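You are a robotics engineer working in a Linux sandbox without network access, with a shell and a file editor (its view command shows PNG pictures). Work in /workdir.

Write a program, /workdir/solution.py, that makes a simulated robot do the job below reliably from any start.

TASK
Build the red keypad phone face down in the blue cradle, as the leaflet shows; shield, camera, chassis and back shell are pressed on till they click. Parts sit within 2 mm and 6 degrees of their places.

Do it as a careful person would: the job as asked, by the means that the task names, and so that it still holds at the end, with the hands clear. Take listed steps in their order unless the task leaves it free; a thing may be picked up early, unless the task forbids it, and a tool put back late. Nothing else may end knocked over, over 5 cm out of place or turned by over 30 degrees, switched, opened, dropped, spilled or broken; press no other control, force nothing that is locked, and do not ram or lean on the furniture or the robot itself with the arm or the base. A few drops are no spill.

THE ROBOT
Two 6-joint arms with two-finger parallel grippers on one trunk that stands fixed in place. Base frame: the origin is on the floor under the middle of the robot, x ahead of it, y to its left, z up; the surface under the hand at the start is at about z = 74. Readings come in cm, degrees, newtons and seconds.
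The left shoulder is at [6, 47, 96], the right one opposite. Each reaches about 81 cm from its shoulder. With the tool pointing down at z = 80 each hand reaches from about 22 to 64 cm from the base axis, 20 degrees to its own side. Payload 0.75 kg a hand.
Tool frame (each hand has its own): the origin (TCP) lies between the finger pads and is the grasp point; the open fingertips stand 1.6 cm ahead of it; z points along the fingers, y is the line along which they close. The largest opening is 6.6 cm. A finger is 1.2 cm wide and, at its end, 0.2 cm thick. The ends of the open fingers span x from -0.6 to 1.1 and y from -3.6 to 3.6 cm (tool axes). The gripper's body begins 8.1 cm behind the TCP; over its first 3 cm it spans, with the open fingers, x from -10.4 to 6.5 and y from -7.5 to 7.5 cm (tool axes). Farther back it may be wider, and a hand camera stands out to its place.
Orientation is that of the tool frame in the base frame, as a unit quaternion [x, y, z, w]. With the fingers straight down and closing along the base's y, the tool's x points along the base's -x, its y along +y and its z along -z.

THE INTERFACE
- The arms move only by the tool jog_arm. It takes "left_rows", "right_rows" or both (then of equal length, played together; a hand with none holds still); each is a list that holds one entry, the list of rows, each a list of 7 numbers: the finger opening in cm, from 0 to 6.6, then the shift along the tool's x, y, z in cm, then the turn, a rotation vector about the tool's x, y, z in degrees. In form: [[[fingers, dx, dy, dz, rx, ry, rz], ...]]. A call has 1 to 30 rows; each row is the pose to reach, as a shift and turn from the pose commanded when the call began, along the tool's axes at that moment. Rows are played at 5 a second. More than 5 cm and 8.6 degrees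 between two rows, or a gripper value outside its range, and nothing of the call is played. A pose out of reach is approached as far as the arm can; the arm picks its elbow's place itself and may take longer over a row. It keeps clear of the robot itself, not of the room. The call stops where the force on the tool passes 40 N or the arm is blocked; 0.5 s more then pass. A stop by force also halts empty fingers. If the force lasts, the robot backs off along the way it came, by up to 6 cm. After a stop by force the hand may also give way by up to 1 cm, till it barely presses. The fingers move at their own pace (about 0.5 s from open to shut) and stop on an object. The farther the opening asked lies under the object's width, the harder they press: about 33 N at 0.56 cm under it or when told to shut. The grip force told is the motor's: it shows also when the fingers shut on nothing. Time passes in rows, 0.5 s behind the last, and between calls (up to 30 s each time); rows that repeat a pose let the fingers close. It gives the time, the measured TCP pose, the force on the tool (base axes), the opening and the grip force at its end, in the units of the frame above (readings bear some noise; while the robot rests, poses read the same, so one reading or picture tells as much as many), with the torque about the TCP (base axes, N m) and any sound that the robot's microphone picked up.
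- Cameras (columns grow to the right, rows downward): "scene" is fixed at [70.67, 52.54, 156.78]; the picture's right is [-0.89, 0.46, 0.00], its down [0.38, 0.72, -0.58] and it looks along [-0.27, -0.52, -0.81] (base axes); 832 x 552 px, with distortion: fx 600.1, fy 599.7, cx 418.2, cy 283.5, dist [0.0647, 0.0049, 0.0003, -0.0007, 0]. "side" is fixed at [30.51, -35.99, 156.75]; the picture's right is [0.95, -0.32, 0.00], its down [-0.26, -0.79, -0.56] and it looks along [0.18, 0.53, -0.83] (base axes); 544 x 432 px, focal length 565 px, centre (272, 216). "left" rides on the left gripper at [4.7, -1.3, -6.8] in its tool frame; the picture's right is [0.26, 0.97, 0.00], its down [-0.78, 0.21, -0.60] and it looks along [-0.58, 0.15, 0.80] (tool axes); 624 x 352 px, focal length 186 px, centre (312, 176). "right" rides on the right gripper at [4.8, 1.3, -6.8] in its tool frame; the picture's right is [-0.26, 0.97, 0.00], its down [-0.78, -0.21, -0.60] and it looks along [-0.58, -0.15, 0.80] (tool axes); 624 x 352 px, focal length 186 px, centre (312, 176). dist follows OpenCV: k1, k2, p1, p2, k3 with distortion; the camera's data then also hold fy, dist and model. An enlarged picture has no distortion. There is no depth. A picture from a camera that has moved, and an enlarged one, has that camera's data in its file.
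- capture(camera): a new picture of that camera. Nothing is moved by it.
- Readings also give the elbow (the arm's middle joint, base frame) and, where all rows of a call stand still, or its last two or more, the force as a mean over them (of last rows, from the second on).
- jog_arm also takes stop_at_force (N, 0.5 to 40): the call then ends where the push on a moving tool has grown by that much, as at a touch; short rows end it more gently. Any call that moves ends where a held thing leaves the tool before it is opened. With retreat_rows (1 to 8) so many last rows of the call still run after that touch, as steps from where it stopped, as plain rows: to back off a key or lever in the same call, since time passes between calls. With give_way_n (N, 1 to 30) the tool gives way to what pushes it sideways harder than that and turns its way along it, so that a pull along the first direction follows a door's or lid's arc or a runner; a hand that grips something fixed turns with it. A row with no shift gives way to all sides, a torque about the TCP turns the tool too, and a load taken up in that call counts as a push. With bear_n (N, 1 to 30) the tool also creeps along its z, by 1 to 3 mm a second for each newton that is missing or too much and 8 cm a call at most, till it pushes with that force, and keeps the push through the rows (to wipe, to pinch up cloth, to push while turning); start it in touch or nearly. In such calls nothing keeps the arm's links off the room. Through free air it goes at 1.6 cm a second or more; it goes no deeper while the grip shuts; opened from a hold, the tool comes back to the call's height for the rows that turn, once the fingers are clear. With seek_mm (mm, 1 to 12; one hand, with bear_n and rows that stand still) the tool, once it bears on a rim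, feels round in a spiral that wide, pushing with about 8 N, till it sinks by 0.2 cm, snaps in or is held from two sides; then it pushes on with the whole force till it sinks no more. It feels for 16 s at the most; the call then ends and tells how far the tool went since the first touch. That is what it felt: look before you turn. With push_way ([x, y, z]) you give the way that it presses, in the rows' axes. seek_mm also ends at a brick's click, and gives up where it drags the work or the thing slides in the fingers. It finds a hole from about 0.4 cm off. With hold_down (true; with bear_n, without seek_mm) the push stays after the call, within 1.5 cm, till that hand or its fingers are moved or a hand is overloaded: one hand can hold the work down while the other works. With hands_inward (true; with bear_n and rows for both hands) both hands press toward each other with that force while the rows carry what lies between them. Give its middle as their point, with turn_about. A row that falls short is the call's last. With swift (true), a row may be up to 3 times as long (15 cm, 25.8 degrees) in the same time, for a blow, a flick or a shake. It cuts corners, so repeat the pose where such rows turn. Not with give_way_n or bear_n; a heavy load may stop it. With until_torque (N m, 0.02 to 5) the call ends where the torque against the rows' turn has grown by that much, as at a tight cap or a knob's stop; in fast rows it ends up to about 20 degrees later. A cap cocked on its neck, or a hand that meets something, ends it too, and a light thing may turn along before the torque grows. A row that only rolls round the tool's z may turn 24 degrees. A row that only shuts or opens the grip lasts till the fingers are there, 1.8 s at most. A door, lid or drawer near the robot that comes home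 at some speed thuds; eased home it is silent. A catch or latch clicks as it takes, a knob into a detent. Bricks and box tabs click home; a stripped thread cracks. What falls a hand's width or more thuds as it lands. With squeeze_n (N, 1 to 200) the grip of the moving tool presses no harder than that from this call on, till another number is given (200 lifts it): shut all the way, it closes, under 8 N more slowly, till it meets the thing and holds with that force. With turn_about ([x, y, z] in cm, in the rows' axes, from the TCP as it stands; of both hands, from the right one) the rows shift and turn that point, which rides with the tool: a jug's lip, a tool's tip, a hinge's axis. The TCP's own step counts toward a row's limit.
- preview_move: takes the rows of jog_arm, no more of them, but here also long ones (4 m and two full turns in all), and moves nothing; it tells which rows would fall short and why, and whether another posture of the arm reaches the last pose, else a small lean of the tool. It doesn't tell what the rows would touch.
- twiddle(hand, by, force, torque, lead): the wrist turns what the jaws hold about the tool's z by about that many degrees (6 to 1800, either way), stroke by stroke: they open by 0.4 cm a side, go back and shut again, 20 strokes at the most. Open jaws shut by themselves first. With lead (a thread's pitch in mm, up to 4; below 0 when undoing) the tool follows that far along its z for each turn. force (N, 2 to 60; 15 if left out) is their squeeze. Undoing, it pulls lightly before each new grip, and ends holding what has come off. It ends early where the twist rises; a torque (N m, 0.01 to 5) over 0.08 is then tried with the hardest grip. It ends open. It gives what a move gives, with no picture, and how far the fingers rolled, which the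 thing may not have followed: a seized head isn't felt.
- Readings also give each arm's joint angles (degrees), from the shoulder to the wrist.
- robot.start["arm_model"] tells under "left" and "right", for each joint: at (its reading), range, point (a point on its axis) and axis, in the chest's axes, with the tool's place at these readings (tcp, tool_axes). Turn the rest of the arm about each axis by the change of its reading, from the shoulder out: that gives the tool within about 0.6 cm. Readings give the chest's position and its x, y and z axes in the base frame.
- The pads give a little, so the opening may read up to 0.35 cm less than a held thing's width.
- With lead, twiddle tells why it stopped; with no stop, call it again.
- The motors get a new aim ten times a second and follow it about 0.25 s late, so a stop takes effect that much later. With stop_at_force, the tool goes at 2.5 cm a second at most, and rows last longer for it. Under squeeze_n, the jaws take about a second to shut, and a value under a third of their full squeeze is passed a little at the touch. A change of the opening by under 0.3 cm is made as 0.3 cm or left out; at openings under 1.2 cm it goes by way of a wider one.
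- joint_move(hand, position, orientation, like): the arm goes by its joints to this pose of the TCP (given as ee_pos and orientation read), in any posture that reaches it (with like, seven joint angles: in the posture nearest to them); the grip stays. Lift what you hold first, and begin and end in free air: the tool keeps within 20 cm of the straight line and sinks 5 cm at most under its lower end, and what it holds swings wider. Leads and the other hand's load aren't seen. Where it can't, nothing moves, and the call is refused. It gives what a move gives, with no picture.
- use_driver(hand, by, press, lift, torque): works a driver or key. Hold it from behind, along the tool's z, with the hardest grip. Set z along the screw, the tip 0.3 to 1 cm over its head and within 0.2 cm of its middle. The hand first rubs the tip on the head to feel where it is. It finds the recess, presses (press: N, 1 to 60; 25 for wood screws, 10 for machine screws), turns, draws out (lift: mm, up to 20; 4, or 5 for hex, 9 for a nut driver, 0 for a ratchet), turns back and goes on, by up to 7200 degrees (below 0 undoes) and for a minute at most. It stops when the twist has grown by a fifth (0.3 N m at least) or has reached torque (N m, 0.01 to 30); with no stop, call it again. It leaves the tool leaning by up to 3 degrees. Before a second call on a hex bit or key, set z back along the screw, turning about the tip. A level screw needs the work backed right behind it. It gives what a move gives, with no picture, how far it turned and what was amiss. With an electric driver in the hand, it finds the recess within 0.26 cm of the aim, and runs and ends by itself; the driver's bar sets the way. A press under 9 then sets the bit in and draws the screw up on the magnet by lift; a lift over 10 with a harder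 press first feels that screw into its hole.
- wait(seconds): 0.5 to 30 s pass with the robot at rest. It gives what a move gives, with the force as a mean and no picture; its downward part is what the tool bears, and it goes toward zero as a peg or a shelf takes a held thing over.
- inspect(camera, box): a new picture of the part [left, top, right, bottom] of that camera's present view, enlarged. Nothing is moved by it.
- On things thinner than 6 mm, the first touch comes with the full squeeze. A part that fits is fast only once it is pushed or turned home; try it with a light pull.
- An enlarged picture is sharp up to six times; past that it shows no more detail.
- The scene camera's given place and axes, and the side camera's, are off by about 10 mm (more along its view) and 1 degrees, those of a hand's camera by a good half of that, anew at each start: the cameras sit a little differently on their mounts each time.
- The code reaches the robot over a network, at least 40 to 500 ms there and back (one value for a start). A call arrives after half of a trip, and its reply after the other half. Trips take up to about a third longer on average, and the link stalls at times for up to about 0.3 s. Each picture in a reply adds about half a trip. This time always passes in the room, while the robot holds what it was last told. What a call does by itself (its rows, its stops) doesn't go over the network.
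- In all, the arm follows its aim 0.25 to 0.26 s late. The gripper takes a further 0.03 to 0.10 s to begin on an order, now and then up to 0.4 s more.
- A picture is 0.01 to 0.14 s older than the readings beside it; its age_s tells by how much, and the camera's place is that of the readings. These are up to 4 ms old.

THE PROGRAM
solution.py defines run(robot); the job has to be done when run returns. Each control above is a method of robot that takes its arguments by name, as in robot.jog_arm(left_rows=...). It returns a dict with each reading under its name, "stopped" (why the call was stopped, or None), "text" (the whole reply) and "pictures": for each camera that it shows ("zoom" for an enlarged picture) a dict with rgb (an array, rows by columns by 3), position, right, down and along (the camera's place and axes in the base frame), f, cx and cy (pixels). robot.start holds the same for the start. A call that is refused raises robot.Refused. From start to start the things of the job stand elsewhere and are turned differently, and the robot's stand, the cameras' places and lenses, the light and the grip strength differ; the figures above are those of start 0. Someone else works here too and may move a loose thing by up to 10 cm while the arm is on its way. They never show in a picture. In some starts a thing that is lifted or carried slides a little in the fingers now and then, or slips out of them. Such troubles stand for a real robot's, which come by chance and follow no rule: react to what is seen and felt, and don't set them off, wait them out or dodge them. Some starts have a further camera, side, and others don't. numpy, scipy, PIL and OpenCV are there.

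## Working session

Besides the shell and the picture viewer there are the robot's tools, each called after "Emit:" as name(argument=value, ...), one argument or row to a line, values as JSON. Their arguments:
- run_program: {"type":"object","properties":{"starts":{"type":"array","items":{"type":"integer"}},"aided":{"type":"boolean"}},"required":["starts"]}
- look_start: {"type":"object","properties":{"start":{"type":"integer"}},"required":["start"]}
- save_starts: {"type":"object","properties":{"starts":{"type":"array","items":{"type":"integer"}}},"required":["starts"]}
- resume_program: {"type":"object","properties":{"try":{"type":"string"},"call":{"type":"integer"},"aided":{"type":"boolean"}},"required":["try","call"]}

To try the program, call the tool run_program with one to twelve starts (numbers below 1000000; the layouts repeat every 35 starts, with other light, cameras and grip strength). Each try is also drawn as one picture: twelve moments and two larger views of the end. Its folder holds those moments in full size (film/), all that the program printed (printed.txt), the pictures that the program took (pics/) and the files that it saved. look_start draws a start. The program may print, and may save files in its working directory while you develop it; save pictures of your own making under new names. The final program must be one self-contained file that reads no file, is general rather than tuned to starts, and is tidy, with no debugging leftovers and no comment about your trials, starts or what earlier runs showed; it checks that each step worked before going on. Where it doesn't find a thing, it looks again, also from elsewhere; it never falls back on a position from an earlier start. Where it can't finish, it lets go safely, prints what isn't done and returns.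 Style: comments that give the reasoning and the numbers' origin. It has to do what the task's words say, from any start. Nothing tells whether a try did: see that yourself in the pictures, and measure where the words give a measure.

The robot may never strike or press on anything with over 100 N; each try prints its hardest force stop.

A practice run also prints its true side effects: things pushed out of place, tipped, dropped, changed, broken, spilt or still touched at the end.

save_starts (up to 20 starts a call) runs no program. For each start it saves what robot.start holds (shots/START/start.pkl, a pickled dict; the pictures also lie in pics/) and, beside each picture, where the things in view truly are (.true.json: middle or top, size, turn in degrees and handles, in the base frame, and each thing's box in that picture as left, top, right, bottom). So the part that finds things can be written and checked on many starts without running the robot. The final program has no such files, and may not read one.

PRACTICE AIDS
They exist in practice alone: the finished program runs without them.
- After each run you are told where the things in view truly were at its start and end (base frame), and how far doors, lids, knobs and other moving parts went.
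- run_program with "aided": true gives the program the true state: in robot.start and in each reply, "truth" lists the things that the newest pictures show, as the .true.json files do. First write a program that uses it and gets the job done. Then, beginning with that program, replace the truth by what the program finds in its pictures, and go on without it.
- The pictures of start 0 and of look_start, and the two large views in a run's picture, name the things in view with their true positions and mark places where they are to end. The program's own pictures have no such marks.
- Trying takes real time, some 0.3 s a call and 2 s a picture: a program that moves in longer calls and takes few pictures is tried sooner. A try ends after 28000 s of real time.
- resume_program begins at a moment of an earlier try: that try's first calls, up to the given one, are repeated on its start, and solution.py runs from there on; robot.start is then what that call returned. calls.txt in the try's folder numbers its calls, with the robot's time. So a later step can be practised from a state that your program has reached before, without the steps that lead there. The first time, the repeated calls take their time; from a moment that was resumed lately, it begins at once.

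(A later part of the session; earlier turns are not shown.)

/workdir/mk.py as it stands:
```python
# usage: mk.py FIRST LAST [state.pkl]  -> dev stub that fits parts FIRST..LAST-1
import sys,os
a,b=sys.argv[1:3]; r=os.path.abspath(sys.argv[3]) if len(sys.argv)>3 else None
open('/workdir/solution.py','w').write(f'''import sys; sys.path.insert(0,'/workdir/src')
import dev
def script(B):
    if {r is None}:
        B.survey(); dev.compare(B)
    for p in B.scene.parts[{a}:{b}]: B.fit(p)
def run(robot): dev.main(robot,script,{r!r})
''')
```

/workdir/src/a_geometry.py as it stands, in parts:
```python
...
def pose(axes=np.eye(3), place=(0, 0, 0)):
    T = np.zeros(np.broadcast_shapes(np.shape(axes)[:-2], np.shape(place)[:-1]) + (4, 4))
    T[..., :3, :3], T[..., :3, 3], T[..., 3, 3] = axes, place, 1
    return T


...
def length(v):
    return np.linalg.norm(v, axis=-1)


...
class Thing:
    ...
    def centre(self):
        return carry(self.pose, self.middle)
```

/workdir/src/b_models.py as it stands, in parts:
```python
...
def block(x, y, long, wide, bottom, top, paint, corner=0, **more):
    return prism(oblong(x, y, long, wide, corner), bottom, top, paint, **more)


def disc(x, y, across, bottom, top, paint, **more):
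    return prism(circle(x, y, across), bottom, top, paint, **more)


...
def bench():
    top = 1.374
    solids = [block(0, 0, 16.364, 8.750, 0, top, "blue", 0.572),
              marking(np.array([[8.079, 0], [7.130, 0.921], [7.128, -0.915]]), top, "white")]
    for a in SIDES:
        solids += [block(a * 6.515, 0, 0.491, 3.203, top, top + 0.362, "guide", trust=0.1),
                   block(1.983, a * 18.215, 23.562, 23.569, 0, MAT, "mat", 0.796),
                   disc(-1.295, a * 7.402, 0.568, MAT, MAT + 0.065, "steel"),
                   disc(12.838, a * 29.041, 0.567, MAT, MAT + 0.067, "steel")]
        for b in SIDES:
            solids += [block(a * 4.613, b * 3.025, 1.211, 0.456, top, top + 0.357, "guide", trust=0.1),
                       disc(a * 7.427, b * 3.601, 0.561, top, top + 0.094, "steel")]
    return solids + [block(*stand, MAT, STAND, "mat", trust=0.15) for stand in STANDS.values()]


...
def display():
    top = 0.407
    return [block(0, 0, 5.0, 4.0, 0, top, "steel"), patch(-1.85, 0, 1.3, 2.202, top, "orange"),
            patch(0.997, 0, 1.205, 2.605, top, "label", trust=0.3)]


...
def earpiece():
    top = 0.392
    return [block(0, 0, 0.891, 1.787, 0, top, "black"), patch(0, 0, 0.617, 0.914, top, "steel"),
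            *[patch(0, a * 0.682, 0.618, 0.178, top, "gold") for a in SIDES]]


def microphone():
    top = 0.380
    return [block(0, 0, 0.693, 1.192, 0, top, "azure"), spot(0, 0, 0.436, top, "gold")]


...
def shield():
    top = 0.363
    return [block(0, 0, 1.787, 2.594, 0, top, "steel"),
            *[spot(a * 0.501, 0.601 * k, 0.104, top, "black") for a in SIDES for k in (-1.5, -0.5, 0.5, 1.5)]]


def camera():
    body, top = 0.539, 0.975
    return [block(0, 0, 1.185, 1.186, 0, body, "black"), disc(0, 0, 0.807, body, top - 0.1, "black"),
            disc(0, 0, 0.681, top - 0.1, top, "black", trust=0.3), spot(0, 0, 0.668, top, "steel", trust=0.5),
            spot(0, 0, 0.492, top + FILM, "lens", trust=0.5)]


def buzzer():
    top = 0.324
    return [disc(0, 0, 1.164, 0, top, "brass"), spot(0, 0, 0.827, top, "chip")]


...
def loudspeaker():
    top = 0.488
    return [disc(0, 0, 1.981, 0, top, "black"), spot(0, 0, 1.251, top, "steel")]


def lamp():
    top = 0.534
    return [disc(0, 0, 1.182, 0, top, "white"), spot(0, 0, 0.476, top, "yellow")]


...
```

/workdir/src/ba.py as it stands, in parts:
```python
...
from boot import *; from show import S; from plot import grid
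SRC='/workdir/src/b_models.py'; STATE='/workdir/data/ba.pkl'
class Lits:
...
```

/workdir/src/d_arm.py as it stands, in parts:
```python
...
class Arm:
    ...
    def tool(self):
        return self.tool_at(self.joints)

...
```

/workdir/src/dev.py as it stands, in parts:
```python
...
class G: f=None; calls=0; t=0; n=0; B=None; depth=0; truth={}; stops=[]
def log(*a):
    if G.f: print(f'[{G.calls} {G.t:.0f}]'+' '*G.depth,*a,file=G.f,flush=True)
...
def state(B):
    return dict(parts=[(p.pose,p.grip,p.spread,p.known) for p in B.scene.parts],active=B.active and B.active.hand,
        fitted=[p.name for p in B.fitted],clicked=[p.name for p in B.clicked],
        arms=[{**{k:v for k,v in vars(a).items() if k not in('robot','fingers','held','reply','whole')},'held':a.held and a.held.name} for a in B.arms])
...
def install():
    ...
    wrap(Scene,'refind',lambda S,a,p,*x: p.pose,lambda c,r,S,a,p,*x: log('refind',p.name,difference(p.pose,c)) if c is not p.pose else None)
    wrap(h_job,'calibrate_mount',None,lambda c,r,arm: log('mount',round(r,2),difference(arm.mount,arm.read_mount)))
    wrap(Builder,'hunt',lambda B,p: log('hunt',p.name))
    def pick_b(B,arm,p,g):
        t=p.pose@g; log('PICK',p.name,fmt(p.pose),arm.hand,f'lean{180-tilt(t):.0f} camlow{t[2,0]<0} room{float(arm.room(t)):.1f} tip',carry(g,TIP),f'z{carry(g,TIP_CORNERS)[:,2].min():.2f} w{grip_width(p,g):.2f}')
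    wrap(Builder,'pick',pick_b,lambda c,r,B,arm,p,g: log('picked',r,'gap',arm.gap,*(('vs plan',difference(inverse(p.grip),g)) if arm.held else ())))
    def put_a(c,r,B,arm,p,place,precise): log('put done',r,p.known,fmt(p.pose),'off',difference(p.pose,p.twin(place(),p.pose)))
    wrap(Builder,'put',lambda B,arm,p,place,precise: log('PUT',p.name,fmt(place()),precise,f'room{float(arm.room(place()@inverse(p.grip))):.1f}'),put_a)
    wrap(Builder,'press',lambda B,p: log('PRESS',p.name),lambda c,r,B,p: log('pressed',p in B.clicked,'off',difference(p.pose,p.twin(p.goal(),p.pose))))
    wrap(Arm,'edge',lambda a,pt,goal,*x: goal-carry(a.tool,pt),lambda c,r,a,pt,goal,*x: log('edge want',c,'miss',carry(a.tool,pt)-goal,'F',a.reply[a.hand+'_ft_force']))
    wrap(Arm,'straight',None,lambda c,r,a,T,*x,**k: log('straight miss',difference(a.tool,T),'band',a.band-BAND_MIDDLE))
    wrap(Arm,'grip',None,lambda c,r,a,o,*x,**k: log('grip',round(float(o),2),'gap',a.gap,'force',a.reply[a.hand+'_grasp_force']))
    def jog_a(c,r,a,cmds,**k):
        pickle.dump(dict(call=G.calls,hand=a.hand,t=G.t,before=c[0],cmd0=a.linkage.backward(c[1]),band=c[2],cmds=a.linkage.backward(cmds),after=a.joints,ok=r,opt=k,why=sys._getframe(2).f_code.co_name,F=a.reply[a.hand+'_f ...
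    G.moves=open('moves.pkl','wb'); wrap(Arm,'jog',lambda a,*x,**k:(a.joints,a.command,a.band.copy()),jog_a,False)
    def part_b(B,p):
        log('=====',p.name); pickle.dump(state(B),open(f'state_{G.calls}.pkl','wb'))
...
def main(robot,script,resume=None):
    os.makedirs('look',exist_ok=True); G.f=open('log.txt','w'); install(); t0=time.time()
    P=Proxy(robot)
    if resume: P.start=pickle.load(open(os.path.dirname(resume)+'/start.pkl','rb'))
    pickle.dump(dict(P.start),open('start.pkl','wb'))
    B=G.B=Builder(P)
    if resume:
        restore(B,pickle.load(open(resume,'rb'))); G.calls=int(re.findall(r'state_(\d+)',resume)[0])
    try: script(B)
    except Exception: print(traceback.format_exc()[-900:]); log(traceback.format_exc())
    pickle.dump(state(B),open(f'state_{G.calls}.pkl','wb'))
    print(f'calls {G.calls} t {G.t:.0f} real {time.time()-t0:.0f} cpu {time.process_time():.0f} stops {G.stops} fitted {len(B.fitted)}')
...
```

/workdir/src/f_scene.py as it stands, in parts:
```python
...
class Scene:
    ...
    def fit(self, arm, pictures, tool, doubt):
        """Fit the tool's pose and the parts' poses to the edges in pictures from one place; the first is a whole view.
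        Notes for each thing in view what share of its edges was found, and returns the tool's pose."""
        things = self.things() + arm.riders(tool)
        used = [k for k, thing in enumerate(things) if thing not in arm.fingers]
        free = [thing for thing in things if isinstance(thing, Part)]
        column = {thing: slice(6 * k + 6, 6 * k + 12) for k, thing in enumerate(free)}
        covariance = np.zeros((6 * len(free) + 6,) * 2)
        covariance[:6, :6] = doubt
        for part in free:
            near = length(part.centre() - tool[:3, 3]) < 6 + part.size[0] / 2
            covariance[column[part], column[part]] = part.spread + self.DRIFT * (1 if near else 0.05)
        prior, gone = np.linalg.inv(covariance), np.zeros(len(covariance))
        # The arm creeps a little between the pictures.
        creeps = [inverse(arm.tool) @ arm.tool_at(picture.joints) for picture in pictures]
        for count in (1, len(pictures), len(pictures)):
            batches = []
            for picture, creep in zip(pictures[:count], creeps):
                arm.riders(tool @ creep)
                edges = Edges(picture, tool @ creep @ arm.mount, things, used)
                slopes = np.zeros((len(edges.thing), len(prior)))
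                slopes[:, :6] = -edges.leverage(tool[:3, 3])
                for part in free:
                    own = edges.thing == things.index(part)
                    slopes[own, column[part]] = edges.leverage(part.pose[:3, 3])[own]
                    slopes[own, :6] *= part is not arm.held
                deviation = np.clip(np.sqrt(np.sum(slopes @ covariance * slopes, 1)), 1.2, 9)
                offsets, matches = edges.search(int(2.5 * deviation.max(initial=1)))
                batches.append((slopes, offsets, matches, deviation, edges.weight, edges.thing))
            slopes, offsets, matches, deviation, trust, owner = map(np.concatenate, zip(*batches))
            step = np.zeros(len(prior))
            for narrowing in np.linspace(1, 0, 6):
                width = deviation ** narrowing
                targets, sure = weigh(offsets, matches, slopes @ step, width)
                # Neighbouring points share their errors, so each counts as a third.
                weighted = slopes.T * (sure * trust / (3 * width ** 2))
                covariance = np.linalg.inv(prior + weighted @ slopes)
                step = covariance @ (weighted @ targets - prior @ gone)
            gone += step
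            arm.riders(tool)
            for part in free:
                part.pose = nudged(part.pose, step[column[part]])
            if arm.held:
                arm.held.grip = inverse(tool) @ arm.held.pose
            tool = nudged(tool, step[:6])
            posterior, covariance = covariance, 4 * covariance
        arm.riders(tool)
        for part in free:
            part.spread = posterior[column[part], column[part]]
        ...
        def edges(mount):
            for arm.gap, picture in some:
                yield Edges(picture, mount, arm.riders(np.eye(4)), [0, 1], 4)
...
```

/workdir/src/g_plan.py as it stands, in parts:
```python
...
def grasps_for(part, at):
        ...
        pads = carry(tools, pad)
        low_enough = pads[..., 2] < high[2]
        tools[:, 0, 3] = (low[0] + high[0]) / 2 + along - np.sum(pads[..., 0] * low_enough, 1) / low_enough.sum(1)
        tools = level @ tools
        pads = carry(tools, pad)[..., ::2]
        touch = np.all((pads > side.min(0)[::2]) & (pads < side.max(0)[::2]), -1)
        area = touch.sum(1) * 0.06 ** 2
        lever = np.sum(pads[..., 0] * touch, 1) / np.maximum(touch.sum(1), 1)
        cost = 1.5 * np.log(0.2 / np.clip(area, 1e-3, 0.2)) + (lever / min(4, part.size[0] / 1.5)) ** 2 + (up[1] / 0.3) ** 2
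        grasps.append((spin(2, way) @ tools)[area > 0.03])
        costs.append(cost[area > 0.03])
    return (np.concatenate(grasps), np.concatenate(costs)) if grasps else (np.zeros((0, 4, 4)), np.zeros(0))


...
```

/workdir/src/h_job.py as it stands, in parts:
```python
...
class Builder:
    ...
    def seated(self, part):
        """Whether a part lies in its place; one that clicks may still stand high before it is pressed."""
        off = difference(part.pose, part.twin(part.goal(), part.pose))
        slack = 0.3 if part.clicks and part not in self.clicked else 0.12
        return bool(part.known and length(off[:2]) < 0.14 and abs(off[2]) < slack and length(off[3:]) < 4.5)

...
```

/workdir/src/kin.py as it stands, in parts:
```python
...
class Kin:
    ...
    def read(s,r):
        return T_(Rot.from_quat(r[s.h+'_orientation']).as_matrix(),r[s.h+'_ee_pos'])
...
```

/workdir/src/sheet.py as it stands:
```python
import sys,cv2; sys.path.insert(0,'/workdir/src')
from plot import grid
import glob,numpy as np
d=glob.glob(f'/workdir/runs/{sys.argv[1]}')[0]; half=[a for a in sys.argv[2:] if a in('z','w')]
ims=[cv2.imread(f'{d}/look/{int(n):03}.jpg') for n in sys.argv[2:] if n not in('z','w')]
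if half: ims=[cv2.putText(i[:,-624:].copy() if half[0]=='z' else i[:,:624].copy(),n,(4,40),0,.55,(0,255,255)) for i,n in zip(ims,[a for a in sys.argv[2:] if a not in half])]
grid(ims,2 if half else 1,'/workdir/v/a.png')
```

```bash
cd /workdir; grep -v "edge want" runs/017_start0/log.txt | cut -c1-190 | head -120
```

```text
[145 0] ===== keypad
[145 0]  PICK keypad (-6.01 10.01 1.10 h0.1 t0.2) left lean2 camlowFalse room27.1 tip [ 0.04 -0.    0.36] z0.34 w4.40
[149 196]   fit#1 l agr0.76 inn [ 0.03 -0.03 -0.01  0.03  0.27 -0.  ] keypa0.82
[150 199]   straight miss [-0.1   0.    0.04 -0.1   0.09  0.03] band [ 0.    0.04 -0.1  -0.04  0.21 -0.16]
[152 199]   fit#2 l agr0.78 inn [ 0.03  0.02  0.05 -0.03 -0.06  0.1 ] keypa0.82
[156 206]   grip 0.0 gap 4.33 force 11.5
[157 207]   straight miss [ 0.14 -0.03  0.04  0.21 -0.16 -0.19] band [ 0.02 -0.08  0.21  0.18 -0.03  0.08]
[159 207]   fit#3 l agr0.77 inn [-0.05  0.02 -0.06 -0.08 -0.25 -0.09] keypa0.82 grip [ 0.08  0.01 -0.06  0.16  0.01  0.16]
[159 207]  picked True gap 4.33 vs plan [ 0.04  0.01  0.03 -0.17  0.47  0.16]
[159 207]  PUT keypad (-2.89 0.05 1.44 h-0.4 t0.1) True room25.1
[162 211]   fit#4 l agr0.78 inn [-0.01 -0.01 -0.   -0.03 -0.07  0.1 ] housi0.77 keypa0.84 grip [ 0.   -0.    0.    0.19  0.11  0.05]
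[163 214]   straight miss [-0.25  0.14 -0.25  0.5   0.52 -0.06] band [-0.06 -0.1  -0.01  0.03 -0.43  0.09]
[164 215]   straight miss [ 0.11 -0.1  -0.08 -0.27 -0.29 -0.03] band [-0.06 -0.2  -0.02  0.03  0.07  0.09]
[165 217]   straight miss [-0.13  0.11 -0.06  0.22  0.07  0.26] band [-0.06 -0.1  -0.2   0.19  0.08 -0.22]
[167 217]   fit#5 l agr0.79 inn [ 0.    0.01 -0.02  0.01  0.07 -0.01] housi0.76 displ0.83 keypa0.82 grip [ 0.   -0.    0.    0.07  0.02  0.01]
[171 221]   fit#6 l agr0.78 inn [ 0.01  0.    0.04  0.01  0.01 -0.02] housi0.70 displ0.82 keypa0.82 grip [ 0.   -0.   -0.    0.04  0.    0.01]
[179 231]   grip 5.22 gap 5.24 force 0.2
[180 233]   straight miss [ 0.01  0.03 -0.1   0.15  0.08  0.21] band [-0.06 -0.32  0.1   0.04  0.01 -0.22]
[181 235]   grip 6.6 gap 6.59 force 0.0
[183 235]   fit#7 l agr0.76 inn [ 0.01 -0.02 -0.06  0.02  0.04 -0.02] housi0.64 displ0.76 keypa0.83
[183 235]  put done True True (-2.85 0.05 1.38 h-0.4 t0.4) off [ 0.02  0.02 -0.05  0.27 -0.11 -0.01]
[183 235] ===== earpiece
[183 235]  PICK earpiece (-2.29 15.18 0.43 h6.3 t0.1) left lean2 camlowFalse room32.7 tip [-0.05  0.    0.24] z0.22 w1.79
[187 244]   fit#8 l agr0.76 inn [ 0.    0.02 -0.03 -0.11 -0.1   0.01] earpi0.78
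[188 247]   straight miss [ 0.2  -0.13  0.21 -0.37 -0.37  0.18] band [-0.    0.1   0.04 -0.21  0.23  0.12]
[190 247]   fit#9 l agr0.72 inn [-0.    0.04  0.04  0.   -0.    0.  ] earpi0.78
[194 254]   grip 0.0 gap 1.73 force 11.5
[195 255]   straight miss [ 0.13 -0.01  0.05  0.29 -0.26  0.02] band [ 0.05  0.    0.22 -0.    0.2   0.07]
[197 255]   fit#10 l agr0.70 inn [-0.   -0.01 -0.03  0.03  0.01  0.  ] earpi0.78 grip [-0.01  0.02  0.02 -1.57  0.68 -0.44]
[197 255]  picked True gap 1.73 vs plan [ 0.01  0.03 -0.04 -1.59 -1.45 -0.4 ]
[197 255]  PUT earpiece (5.32 -0.01 1.56 h-0.3 t0.1) True room10.0
[200 260]   fit#11 l agr0.76 inn [ 0.03 -0.02 -0.   -0.08 -0.09  0.21] housi0.70 displ0.86 earpi0.80 grip [ 0.   -0.   -0.    0.09 -0.35  0.07]
[201 262]   straight miss [ 0.16 -0.22  0.08 -0.37 -0.23  0.  ] band [-0.08 -0.16  0.18  0.11  0.18 -0.2 ]
[203 262]   fit#12 l agr0.75 inn [-0.01  0.04 -0.   -0.02 -0.01  0.04] housi0.67 displ0.86 earpi0.80 grip [-0.   -0.   -0.01  0.19 -0.45  0.11]
[208 267]   fit#13 l agr0.72 inn [-0.03 -0.01  0.03 -0.04 -0.03  0.  ] housi0.69 displ0.85 earpi0.78 grip [ 0.    0.    0.01 -0.23 -0.07 -0.05]
[216 276]   grip 2.6 gap 2.62 force 0.0
[217 279]   straight miss [-0.04  0.12 -0.15  0.32  0.05 -0.16] band [-0.08 -0.58  0.01  0.22  0.12 -0.34]
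[218 280]   grip 4.3 gap 4.33 force 0.1
[220 280]   fit#14 l agr0.73 inn [ 0.01 -0.01 -0.04  0.05  0.09 -0.06] housi0.68 displ0.83 earpi0.74
[220 280]  put done True True (5.30 -0.00 1.59 h0.4 t1.1) off [ 0.05 -0.03  0.02  0.83  0.99  0.41]
[220 280] ===== microphone
[220 280]  PICK microphone (-6.84 -17.83 0.41 h-11.7 t0.1) right lean2 camlowFalse room18.0 tip [-0.17  0.    0.23] z0.21 w1.19
[224 293]   fit#15 r agr0.75 inn [ 0.13  0.1   0.03  0.28  0.14 -0.2 ] micro0.79 shiel0.68
[225 296]   straight miss [-0.16 -0.16 -0.53 -0.81  0.53 -0.16] band [-0.   -0.14  0.3   0.04 -0.44  0.1 ]
[227 296]   fit#16 r agr0.74 inn [-0.01  0.02 -0.    0.02 -0.02  0.04] micro0.77 shiel0.64 batte0.80
[231 301]   grip 0.0 gap 1.14 force 11.8
[232 303]   straight miss [-0.12 -0.05 -0.28 -0.1   0.13 -0.13] band [ 0.   -0.5  -0.04  0.04 -0.42 -0.08]
[234 303]   fit#17 r agr0.73 inn [ 0.05 -0.03  0.02  0.   -0.02 -0.01] micro0.73 shiel0.65 batte0.79 grip [ 0.04 -0.06  0.04 -2.17  2.58  2.87]
[234 303]  picked True gap 1.1 vs plan [-0.07  0.12 -0.16 -2.05 -2.14  2.95]
[234 303]  PUT microphone (-8.85 -12.05 0.42 h92.6 t2.1) False room10.3
[237 310]   fit#18 r agr0.65 inn [ 0.07  0.    0.01 -0.    0.06 -0.09] micro0.42 shiel0.77 grip [ 0.01  0.04  0.    1.5  -1.75 -1.66]
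[237 310]    fit#19 r agr0.70 inn [ 0.    0.01  0.   -0.01  0.01 -0.02] micro0.65 shiel0.77 grip [ 0.   -0.03 -0.03  7.88  2.79 -5.91]
[237 310]   refind microphone [ 0.03  0.01 -0.06 -3.23 -8.61  6.16]
[237 310]  put done False True (-8.58 -11.68 3.71 h100.7 t8.3) off [  0.27   0.37   3.29  -0.86 -10.32   8.14]
[237 310]  PUT microphone (-8.88 -10.77 0.48 h11.8 t7.6) False room9.3
[240 316]   fit#20 r agr0.69 inn [-0.05  0.06  0.01 -0.11  0.09 -0.15] micro0.71 shiel0.65 grip [ 0.01 -0.01 -0.01  1.1  -0.26  0.21]
[241 319]   straight miss [-0.26 -0.41 -1.06 -1.27  0.78 -0.49] band [-0.02  0.12  0.33  0.13 -0.35 -0.36]
[242 321]   straight miss [-0.15 -0.15 -0.8  -0.58  0.57  0.3 ] band [-0.02 -0.81  0.5  -0.03 -0.43 -0.15]
[243 323]   straight miss [-0.01 -0.14 -0.   -0.19 -0.08 -0.15] band [-0.02 -0.57  0.22  0.09 -0.36 -0.27]
[245 323]   fit#21 r agr0.71 inn [ 0.03 -0.   -0.02  0.06  0.02  0.05] micro0.72 grip [ 0.   -0.   -0.01  0.86 -0.67  0.49]
[250 331]   grip 2.09 gap 2.13 force 0.1
[251 333]   straight miss [ 0.    0.08 -0.19 -0.11 -0.01 -0.14] band [ 0.01 -1.67  0.29  0.09 -0.17 -0.3 ]
[252 336]   grip 3.79 gap 3.84 force 0.0
[254 336]   fit#22 r agr0.73 inn [ 0.01 -0.01  0.01 -0.08  0.11 -0.03] micro0.81 shiel0.55
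[254 336]  put done True True (-8.95 -10.78 0.50 h6.3 t2.2) off [-0.07 -0.02  0.02  7.09 -1.56 -5.34]
[254 336]  PICK microphone (-8.95 -10.78 0.50 h6.3 t2.2) left lean10 camlowFalse room11.8 tip [-0.25  0.    0.27] z0.16 w1.19
[258 348]   fit#23 l agr0.73 inn [ 0.02  0.06 -0.03  0.04 -0.06  0.15] micro0.80 shiel0.67
[259 351]   straight miss [ 0.02  0.08 -0.26  0.06  0.26 -0.44] band [ 0.    0.09 -0.26  0.02  0.38  0.17]
[261 351]   fit#24 l agr0.69 inn [-0.03  0.   -0.01 -0.05  0.02 -0.05] micro0.79 shiel0.50
[265 358]   grip 0.0 gap 1.12 force 12.1
[266 359]   straight miss [ 0.02  0.09 -0.3   0.39  0.15  0.32] band [-0.05 -0.64  0.29  0.26  0.1  -0.15]
[268 359]   fit#25 l agr0.76 inn [ 0.01  0.01 -0.08  0.08  0.02  0.04] micro0.80 grip [ 0.03 -0.02 -0.01  1.17  1.26  1.54]
[268 359]  picked True gap 1.12 vs plan [ 0.05 -0.02 -0.06  1.47 -1.07  1.25]
[268 359]  PUT microphone (-5.62 0.03 1.60 h-0.0 t5.1) True room23.5
[271 363]   fit#26 l agr0.74 inn [-0.02 -0.   -0.01 -0.04 -0.16  0.  ] housi0.72 keypa0.86 micro0.78 grip [ 0.   -0.   -0.    0.32  0.31  0.12]
[272 366]   straight miss [-0.19  0.08  0.14  0.08 -0.08 -0.12] band [-0.16 -0.15 -0.31  0.18 -0.02 -0.24]
[274 366]   fit#27 l agr0.74 inn [-0.    0.01 -0.01 -0.01 -0.04  0.07] housi0.72 keypa0.86 micro0.79 grip [ 0.   -0.   -0.    0.22  0.04  0.07]
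[279 370]   fit#28 l agr0.73 inn [ 0.03  0.    0.03 -0.01  0.02 -0.01] housi0.62 keypa0.86 micro0.81 grip [ 0.   -0.   -0.    0.23 -0.03  0.08]
[285 378]   grip 1.58 gap 1.61 force 0.1
[286 381]   straight miss [ 0.09  0.02 -0.04  0.12 -0.15  0.32] band [-0.11 -0.25  0.13  0.13  0.19 -0.1 ]
[287 382]   grip 3.72 gap 3.72 force 0.1
[289 382]   fit#29 l agr0.77 inn [-0.01 -0.03 -0.03  0.01  0.01 -0.03] housi0.70 keypa0.82 micro0.83
[289 382]  put done True True (-5.65 0.04 1.74 h-0.3 t2.2) off [-0.02 -0.    0.13  3.62 -1.63 -0.23]
[289 382]  PICK microphone (-5.65 0.04 1.74 h-0.3 t2.2) left lean10 camlowFalse room23.0 tip [-0.21  0.    0.31] z0.21 w1.19
[292 385]   fit#30 l agr0.79 inn [-0.04  0.02  0.    0.   -0.11 -0.01] housi0.75 keypa0.84 micro0.83
[293 387]   straight miss [ 0.13 -0.06  0.17 -0.18 -0.21  0.18] band [-0.06 -0.11  0.06 -0.09  0.32 -0.07]
[295 387]   fit#31 l agr0.71 inn [ 0.    0.    0.02 -0.01 -0.02  0.02] housi0.72 keypa0.67 micro0.81
[299 394]   grip 0.0 gap 1.1 force 14.3
[300 396]   straight miss [-0.05  0.01 -0.31  0.09  0.26 -0.01] band [-0.19 -0.5   0.22  0.21  0.07 -0.3 ]
[302 396]   fit#32 l agr0.72 inn [ 0.    0.   -0.03 -0.01 -0.06 -0.02] housi0.68 keypa0.85 micro0.77 grip [ 0.   -0.01  0.05  0.45 -0.03  0.02]
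[302 396]  picked True gap 1.12 vs plan [-0.08 -0.   -0.03  0.45 -0.54 -0.07]
[302 396]  PUT microphone (-5.64 0.01 1.56 h0.2 t0.0) True room21.5
[305 398]   fit#33 l agr0.73 inn [-0.01 -0.    0.04 -0.04 -0.04  0.06] keypa0.86 micro0.75 grip [-0.   -0.    0.01  0.28  0.12  0.16]
[306 401]   straight miss [ 0.07  0.04 -0.13  0.15  0.05 -0.03] band [-0.19 -0.05  0.05  0.01  0.2  -0.09]
[308 401]   fit#34 l agr0.73 inn [-0.    0.01 -0.02  0.03 -0.    0.02] housi0.70 keypa0.85 micro0.78 grip [-0.   -0.    0.01  0.11  0.05  0.08]
[312 404]   fit#35 l agr0.71 inn [ 0.01  0.   -0.01 -0.02  0.   -0.03] housi0.63 keypa0.84 micro0.74 grip [-0.   -0.   -0.    0.13  0.06  0.12]
[319 414]   grip 1.56 gap 1.52 force 0.4
[320 416]   straight miss [ 0.1   0.02 -0.15  0.24 -0.02  0.32] band [-0.13 -0.41  0.22  0.17  0.16 -0.22]
[321 418]   grip 3.7 gap 3.72 force 0.1
[323 418]   fit#36 l agr0.77 inn [-0.01 -0.02 -0.05  0.02 -0.01  0.  ] housi0.72 keypa0.82 micro0.81
[323 418]  put done True True (-5.64 -0.00 1.69 h-0.1 t1.6) off [-0.   -0.03  0.13  0.59 -1.46 -0.13]
[323 418]  PICK microphone (-5.64 -0.00 1.69 h-0.1 t1.6) left lean30 camlowFalse room18.6 tip [ 0.52 -0.    0.4 ] z0.17 w1.19
[327 427]   fit#37 l agr0.76 inn [-0.03  0.04 -0.06  0.02 -0.18  0.  ] keypa0.82 micro0.81
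[328 430]   straight miss [ 0.06 -0.21  0.21 -0.45 -0.07 -0.2 ] band [-0.09 -0.1   0.23 -0.11  0.23 -0.09]
[330 430]   fit#38 l agr0.72 inn [-0.01 -0.    0.02 -0.02 -0.03 -0.09] housi0.69 keypa0.73 micro0.81
[334 437]   grip 0.0 gap 0.34 force 14.4
[335 438]   grip 0.94 gap 0.91 force 0.1
[336 440]   straight miss [ 0.06  0.14 -0.04  0.38 -0.09 -0.  ] band [-0.09 -0.14  0.25  0.25 -0.08 -0.35]
[336 440]  picked False gap 0.91
[336 440]  PICK microphone (-5.62 0.02 1.72 h-0.2 t1.5) left lean14 camlowFalse room19.9 tip [-0.17  0.    0.34] z0.21 w1.19
[340 449]   fit#39 l agr0.68 inn [-0.04 -0.   -0.03 -0.04 -0.22  0.06] housi0.70 keypa0.83 micro0.22
[340 449]  picked False gap 6.59
[340 449]  hunt microphone
[342 452]   fit#40 l agr0.77 inn [-0.03  0.   -0.04  0.06 -0.11 -0.03] 
[343 452]    resting microphone [-7.42  2.04  1.44] -0.10(-7.74 2.02 1.72 h143.1 t90.0) -0.11(-7.56 2.01 1.72 h142.7 t90.0) -0.13(-7.55 1.99 1.76 h-90.0 t180.0)
[344 452]    resting microphone [-6.65  3.49  1.35] -0.05(-7.05 3.47 1.72 h144.9 t90.0) -0.05(-6.74 3.25 1.72 h-35.0 t90.0) -0.13(-6.79 3.35 1.76 h0.0 t180.0)
[345 452]    resting microphone [-5.38  0.12  1.58] 0.78(-5.61 -0.11 2.16 h-179.4 t90.0) 0.74(-5.62 0.27 2.16 h0.8 t90.0) 0.36(-5.70 -0.03 2.19 h-41.1 t74.0)
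[345 452]   find microphone False (-5.67 -0.21 1.70 h-0.0 t3.8)
[347 457]   fit#44 l agr0.75 inn [ 0.    0.02  0.02 -0.04 -0.06  0.  ] keypa0.82
[348 457]    resting microphone [-7.27  1.62  1.39] 0.04(-7.60 1.90 1.72 h-38.9 t90.0) 0.03(-7.31 1.67 1.72 h142.0 t90.0) 0.01(-7.31 1.40 2.05 h-24.6 t78.7)
```

```bash
cd /workdir; python3 src/sheet.py 017_start0 17 18 28 29 36 39 13 14 z; grep -v "edge want" runs/017_start0/log.txt | cut -c1-190 | grep -E "PICK|picked|put done|find micro" | tail -22
```

```text
[363 475]   find microphone True (-5.64 -0.11 2.26 h-6.6 t74.4)
[363 475]  PICK microphone (-5.64 -0.11 2.26 h-6.6 t74.4) left lean42 camlowFalse room22.9 tip [-0.   -0.4   0.06] z-0.22 w0.69
[366 483]   refind microphone [ -0.06  -0.18   0.19 -22.02   8.16   1.97]
[366 483]  picked False gap 6.59
[366 483]  PICK microphone (-5.64 -0.20 2.33 h3.3 t97.5) left lean34 camlowTrue room25.2 tip [-0.   -0.09  0.07] z-0.37 w0.69
[381 507]  picked True gap 0.63 vs plan [ 0.04 -0.04  0.04  0.65  0.56  0.7 ]
[396 527]  put done True True (0.94 11.53 1.20 h-77.8 t7.4) off [ -0.15   0.03  -0.13   1.68 -15.19   0.22]
[396 527]  PICK microphone (0.94 11.53 1.20 h-77.8 t7.4) left lean12 camlowFalse room22.1 tip [-0.25  0.    0.27] z0.16 w1.19
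[409 544]  picked True gap 1.12 vs plan [-0.07 -0.03 -0.1   0.48 -0.29 -0.96]
[431 569]  put done True True (-5.65 -0.02 1.74 h0.3 t0.3) off [-0.01 -0.03  0.15 -0.   -5.4  -0.  ]
[431 569]  PICK microphone (-5.65 -0.02 1.74 h0.3 t0.3) left lean14 camlowTrue room21.3 tip [-0.18  0.    0.34] z0.21 w1.19
[446 591]  picked True gap 1.12 vs plan [ 0.07 -0.04 -0.    1.56  0.94 -0.11]
[465 610]  put done True True (-5.52 0.07 1.70 h0.6 t4.5) off [ 0.1   0.03  0.15 -0.49 -4.44  0.83]
[465 610]  PICK microphone (-5.52 0.07 1.70 h0.6 t4.5) left lean2 camlowTrue room27.1 tip [-0.17  0.    0.27] z0.21 w1.19
[479 625]  picked True gap 1.12 vs plan [ 0.07 -0.17 -0.08  5.1  -0.96  5.61]
[494 643]  put done True True (1.75 8.16 1.16 h1.4 t2.1) off [ 0.06 -0.01  0.01  4.42  1.63  5.38]
[494 643]  PICK microphone (1.75 8.16 1.16 h1.4 t2.1) left lean10 camlowFalse room20.0 tip [-0.14  0.    0.25] z0.18 w1.19
[510 666]  picked True gap 1.12 vs plan [ 0.05 -0.   -0.15 -0.2   2.65 -0.39]
[525 684]  put done True True (-2.87 16.29 0.53 h-23.8 t1.3) off [-0.05  0.    0.13 -0.76 -0.38 -0.17]
[525 684]  PICK microphone (-2.87 16.29 0.53 h-23.8 t1.3) left lean10 camlowFalse room31.9 tip [-0.21  0.    0.31] z0.21 w1.19
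[540 701]  picked True gap 1.12 vs plan [-0.12  0.01 -0.11  0.01  0.13  0.75]
[559 721]  put done True True (-5.67 -0.01 1.74 h-0.1 t0.8) off [-0.03 -0.01  0.16 -0.44 -5.63 -0.1 ]
```

View /workdir/v/a.png

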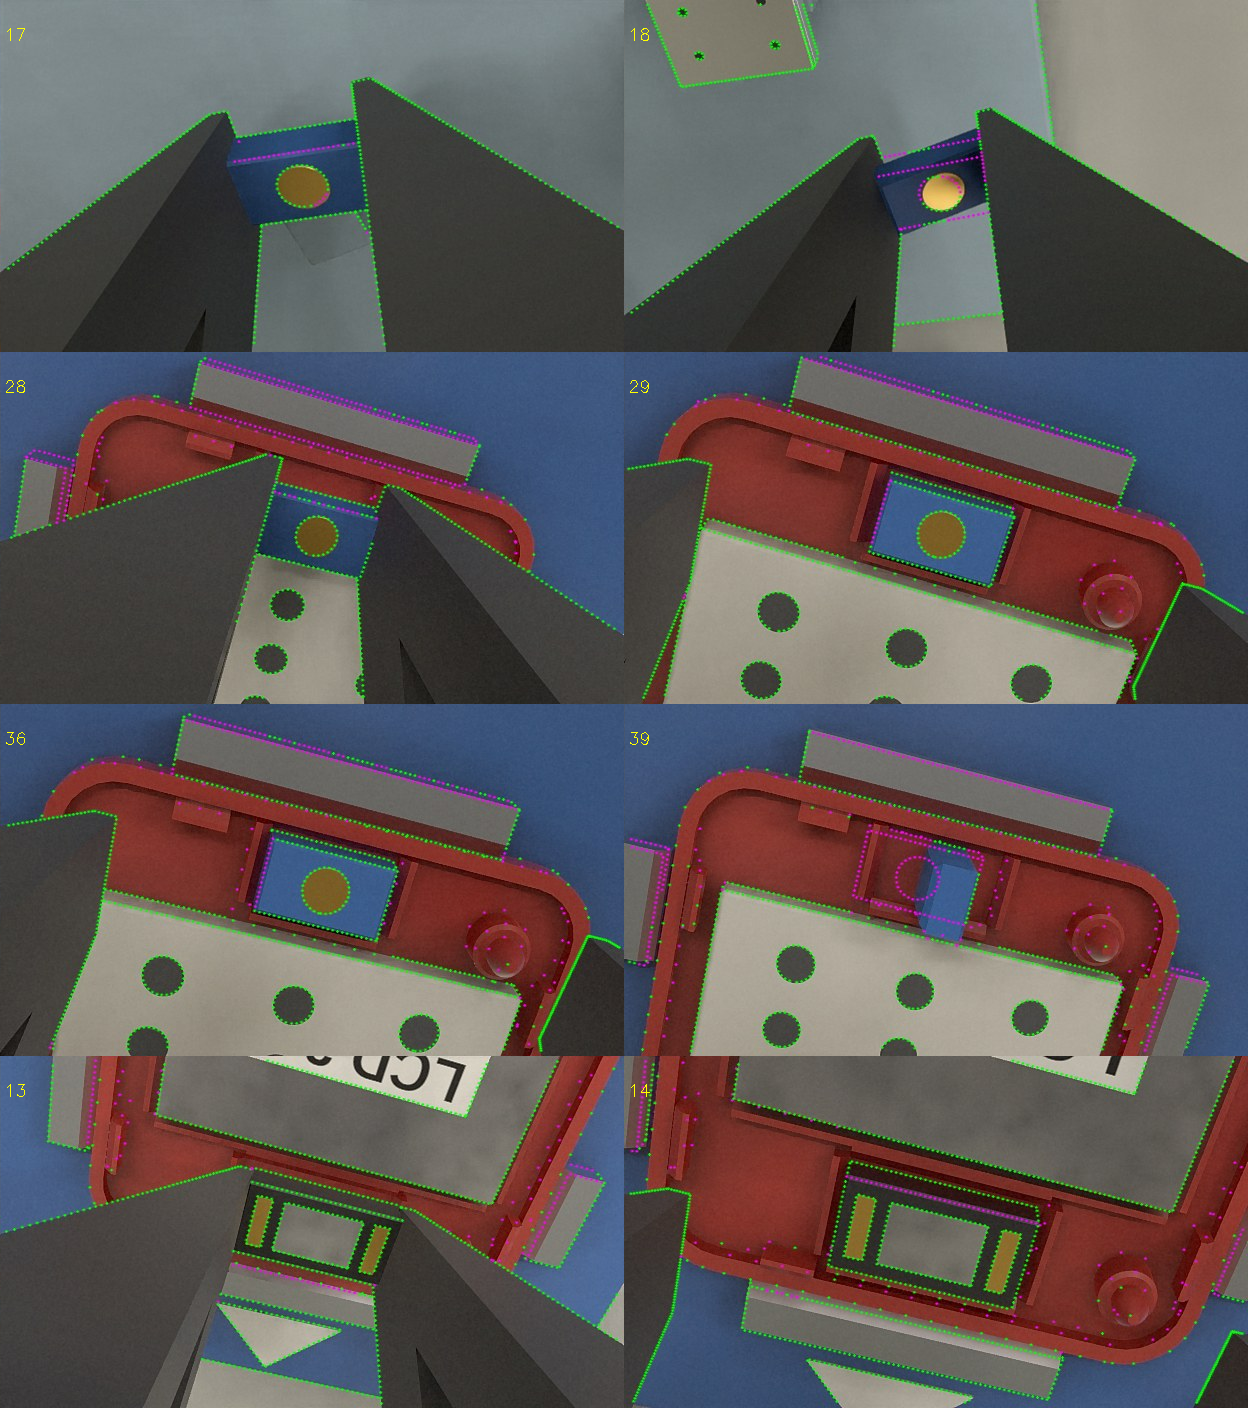

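```bash
cd /workdir; python3 - <<'EOF'
s=open('src/f_scene.py').read()
old=s[s.index("        column = {thing: slice(6 * k + 6"):s.index("        prior, gone = np.linalg.inv(covariance)")]
new='''        column = {thing: slice(7 * k + 6, 7 * k + 12) for k, thing in enumerate(free)}
        covariance = np.zeros((7 * len(free) + 6,) * 2)
        covariance[:6, :6] = doubt
        for part in free:
            near = length(part.centre() - tool[:3, 3]) < 6 + part.size[0] / 2
            covariance[column[part], column[part]] = part.spread + self.DRIFT * (1 if near else 0.05)
            # Blur and shade change a part's seeming size by some 0.2 mm, which must not be taken for distance.
            covariance[column[part].stop, column[part].stop] = (0.025 / part.size[:2].mean()) ** 2
'''
s=s.replace(old,new)
s=s.replace('''                    slopes[own, :6] *= part is not arm.held
''','''                    slopes[own, column[part].stop] = np.sum(edges.gain[own] * (edges.world[own] - part.centre()), 1)
                    slopes[own, :6] *= part is not arm.held
''')
s=s.replace('''            gone += step
''','''            gone += step
            gone[12::7] = 0
''')
open('src/f_scene.py','w').write(s)
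s=open('src/b_models.py').read()
for a,b in (('block(0, 0, 0.891, 1.787, 0, top','block(0, 0, 0.9, 1.8, 0, top'),('top = 0.392','top = 0.4'),('top = 0.380','top = 0.39'),('block(0, 0, 0.693, 1.192','block(0, 0, 0.7, 1.2'),
  ('block(0, 0, 1.787, 2.594','block(0, 0, 1.8, 2.6'),('block(0, 0, 1.185, 1.186','block(0, 0, 1.2, 1.2'),('disc(0, 0, 1.164','disc(0, 0, 1.19'),('disc(0, 0, 1.981','disc(0, 0, 2.0'),('disc(0, 0, 1.182','disc(0, 0, 1.2'),('top = 1.374','top = 1.39')):
    assert a in s,a; s=s.replace(a,b)
open('src/b_models.py','w').write(s)
s=open('src/g_plan.py').read()
s=s.replace('''        cost = 1.5 * np.log(0.2 / np.clip(area, 1e-3, 0.2)) + (lever / min(4, part.size[0] / 1.5)) ** 2 + (up[1] / 0.3) ** 2
''','''        aside = touch @ (pad[:, 0] - TIP[0]) / np.maximum(touch.sum(1), 1)
        cost = 1.5 * np.log(0.2 / np.clip(area, 1e-3, 0.2)) + (lever / min(4, part.size[0] / 1.5)) ** 2
        cost += (aside / 0.17) ** 2 + (up[1] / 0.3) ** 2
''')
open('src/g_plan.py','w').write(s)
s=open('src/h_job.py').read()
s=s.replace('''        slack = 0.3 if part.clicks and part not in self.clicked else 0.12
        return bool(part.known and length(off[:2]) < 0.14 and abs(off[2]) < slack and length(off[3:]) < 4.5)''',
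'''        # A part that has caught on a pocket's wall is tilted by the wall's height, 1.3 mm or more, over its own length.
        slant = 1 + np.degrees((0.3 if part.clicks else 0.09) / part.size[:2].max())
        return bool(part.known and length(off[:2]) < 0.15 and abs(off[2]) < 0.3 and abs(off[5]) < 5.5 and length(off[3:5]) < slant)''')
open('src/h_job.py','w').write(s)
s=open('src/dev.py').read()
s=s.replace("        t=p.pose@g; log('PICK'","        pickle.dump(state(B),open(f'state_{G.calls}.pkl','wb')); t=p.pose@g; log('PICK'")
s=s.replace("lambda B,p: log('PRESS',p.name)","lambda B,p: (pickle.dump(state(B),open(f'state_{G.calls}.pkl','wb')),log('PRESS',p.name))")
s=s.replace("print(traceback.format_exc()[-900:])","print(''.join(traceback.format_exc().splitlines(True)[-5:])[-500:])")
open('src/dev.py','w').write(s)
EOF
python3 mk.py 4 9 runs/017_start0/state_559.pkl; tail -2 runs/017_start0/calls.txt | cut -c1-200
```

```text
558 721.2 s capture
559 721.5 s inspect
```

Emit:
resume_program(
  try="017_start0",
  call=559,
)

```text
start 0: the program ran to its end; ended at 1127 s after 274 calls; force stops 0; side effects: none; picture: runs/018_start0/film.png
truly, at the start (base frame, cm): front housing middle [53.0, 22.0, 75.6], turned -90.0 degrees; display module middle [40.3, 38.5, 75.3], turned -90.0 degrees; rubber keypad middle [40.5, 22.0, 75.4], turned -90.0 degrees; earpiece capsule middle [44.2, 27.2, 74.6], turned -84.0 degrees; blue microphone middle [39.7, -5.8, 74.6], turned -101.0 degrees; green main board middle [53.0, 2.0, 75.3], turned -90.0 degrees; brass buzzer motor middle [44.9, 3.8, 74.6], turned -85.0 degrees; round loudspeaker middle [49.7, 37.2, 74.7], turned -84.0 degrees; white torch lamp middle [39.9, 31.5, 74.7],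 turned -92.0 degrees; yellow battery middle [40.3, -12.4, 75.4], turned -86.0 degrees; processor shield middle [40.5, -1.3, 75.3], turned -90.0 degrees; camera module middle [54.1, -15.0, 74.9], turned -112.0 degrees; grey chassis middle [53.0, 31.0, 75.7], turned -90.0 degrees; red back shell middle [53.0, -7.0, 75.5], turned -90.0 degrees; stage clip middle [40.3, -26.0, 75.8], turned -90.0 degrees; microscope column middle [57.0, -24.8, 83.3], turned -90.0 degrees
truly, at the end (base frame, cm): front housing middle [46.5, 12.0, 75.9], turned -90.0 degrees; display module middle [48.6, 11.9, 75.8], turned -90.0 degrees; rubber keypad middle [43.6, 12.0, 75.7], turned -90.0 degrees; earpiece capsule middle [51.9, 11.9, 75.8], turned -90.0 degrees; blue microphone middle [40.9, 12.0, 75.8], turned -90.0 degrees; green main board middle [46.6, 12.0, 76.2], turned -90.0 degrees; brass buzzer motor middle [41.8, 10.7, 76.3], turned -54.0 degrees; round loudspeaker middle [49.7, 37.2, 74.7], turned -84.0 degrees; white torch lamp middle [43.0, 26.8, 74.7], turned -92.0 degrees; yellow battery middle [40.3, -12.4, 75.4], turned -86.0 degrees; processor shield middle [43.8, 12.0, 76.3], turned -91.0 degrees; camera module middle [51.4, 12.0, 76.6], turned -91.0 degrees; grey chassis middle [53.0, 31.0, 75.7], turned -90.0 degrees; red back shell middle [53.0, -7.0, 75.5], turned -90.0 degrees; stage plate middle [40.5, -40.0, 74.9], turned -90.0 degrees; stage clip middle [40.3, -31.5, 75.8], turned -90.0 degrees
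torque: [-0.01, 0.01, 0.0]
left_finger_gap: 0.0
left_grasp_force: 19.1
left_joint angles: [32.5, 57.0, 0.0, 49.2, 13.9, 74.2, 79.8]
left_elbow: [30.01, 31.71, 107.31]
right_ee_pos: [24.22, -42.36, 102.89]
right_orientation: [0.003, 1.0, 0.006, 0.024]
right_ft_force: [-0.4, -0.6, 0.6]
right_mean force: [0.06, 0.02, -0.04]
right_torque: [-0.01, -0.04, 0.0]
right_finger_gap: 3.72
right_grasp_force: 0.0
right_joint angles: [14.2, -34.6, 0.0, 126.9, 0.0, 84.9, 14.6]
right_elbow: [-5.71, -50.0, 124.1]
left joints allow a turn about the tool's z of: [250.0, -90.0]
chest position: [-0.03, -0.01, 96.01]
chest axes: [[1.0, 0.0, 0.0003], [0.0, 1.0, 0.0], [-0.0003, 0.0, 1.0]]
heard: snap
PRESS camera 18 [ 0.26 -0.26 -0.26] t: 1039.8
left_ee_pos: [51.82, 12.33, 79.52]
left_orientation: [-0.429, 0.896, -0.063, -0.097]
left_ft_force: [-7.8, 7.4, 22.2]
left_mean force: [-3.92, 5.95, 18.28]
left_torque: [0.13, 0.06, -0.06]
left_finger_gap: 0.0
left_grasp_force: 18.8
left_joint angles: [32.5, 57.0, 0.0, 49.3, 13.9, 74.0, 79.8]
left_elbow: [29.9, 31.68, 107.3]
right_ee_pos: [24.22, -42.36, 102.89]
right_orientation: [0.003, 1.0, 0.006, 0.024]
right_ft_force: [0.8, 0.5, -0.2]
right_mean force: [0.04, 0.09, -0.05]
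right_torque: [0.01, 0.03, -0.01]
right_finger_gap: 3.72
right_grasp_force: 0.0
right_joint angles: [14.2, -34.6, 0.0, 126.9, 0.0, 84.9, 14.6]
right_elbow: [-5.79, -50.0, 124.1]
left joints allow a turn about the tool's z of: [250.0, -90.0]
chest position: [-0.05, 0.0, 96.01]
chest axes: [[1.0, 0.0, 0.0005], [0.0, 1.0, -0.0001], [-0.0005, 0.0001, 1.0]]
PRESS camera 26 [ 0.4  -0.41 -0.31] t: 1042.5
left_ee_pos: [51.96, 12.2, 79.47]
left_orientation: [-0.43, 0.896, -0.066, -0.095]
left_ft_force: [-7.2, 9.3, 27.2]
left_mean force: [-7.35, 9.49, 24.68]
left_torque: [0.27, 0.16, -0.09]
left_finger_gap: 0.0
left_grasp_force: 19.0
left_joint angles: [32.6, 57.0, 0.0, 49.3, 13.9, 73.4, 79.8]
left_elbow: [29.9, 31.68, 107.3]
right_ee_pos: [24.22, -42.36, 102.89]
right_orientation: [0.003, 1.0, 0.006, 0.024]
right_ft_force: [1.2, 0.4, 0.4]
right_mean force: [0.05, -0.09, 0.11]
right_torque: [0.04, -0.04, -0.02]
right_finger_gap: 3.72
right_grasp_force: 0.0
right_joint angles: [14.2, -34.6, 0.0, 126.9, 0.0, 84.9, 14.6]
right_elbow: [-5.79, -50.0, 124.1]
left joints allow a turn about the tool's z of: [250.0, -90.0]
chest position: [-0.06, 0.0, 96.01]
chest axes: [[1.0, 0.0, 0.0006], [0.0, 1.0, -0.0001], [-0.0006, 0.0001, 1.0]]
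calls 833 t 1127 real 541 cpu 42 stops [] fitted 9
```

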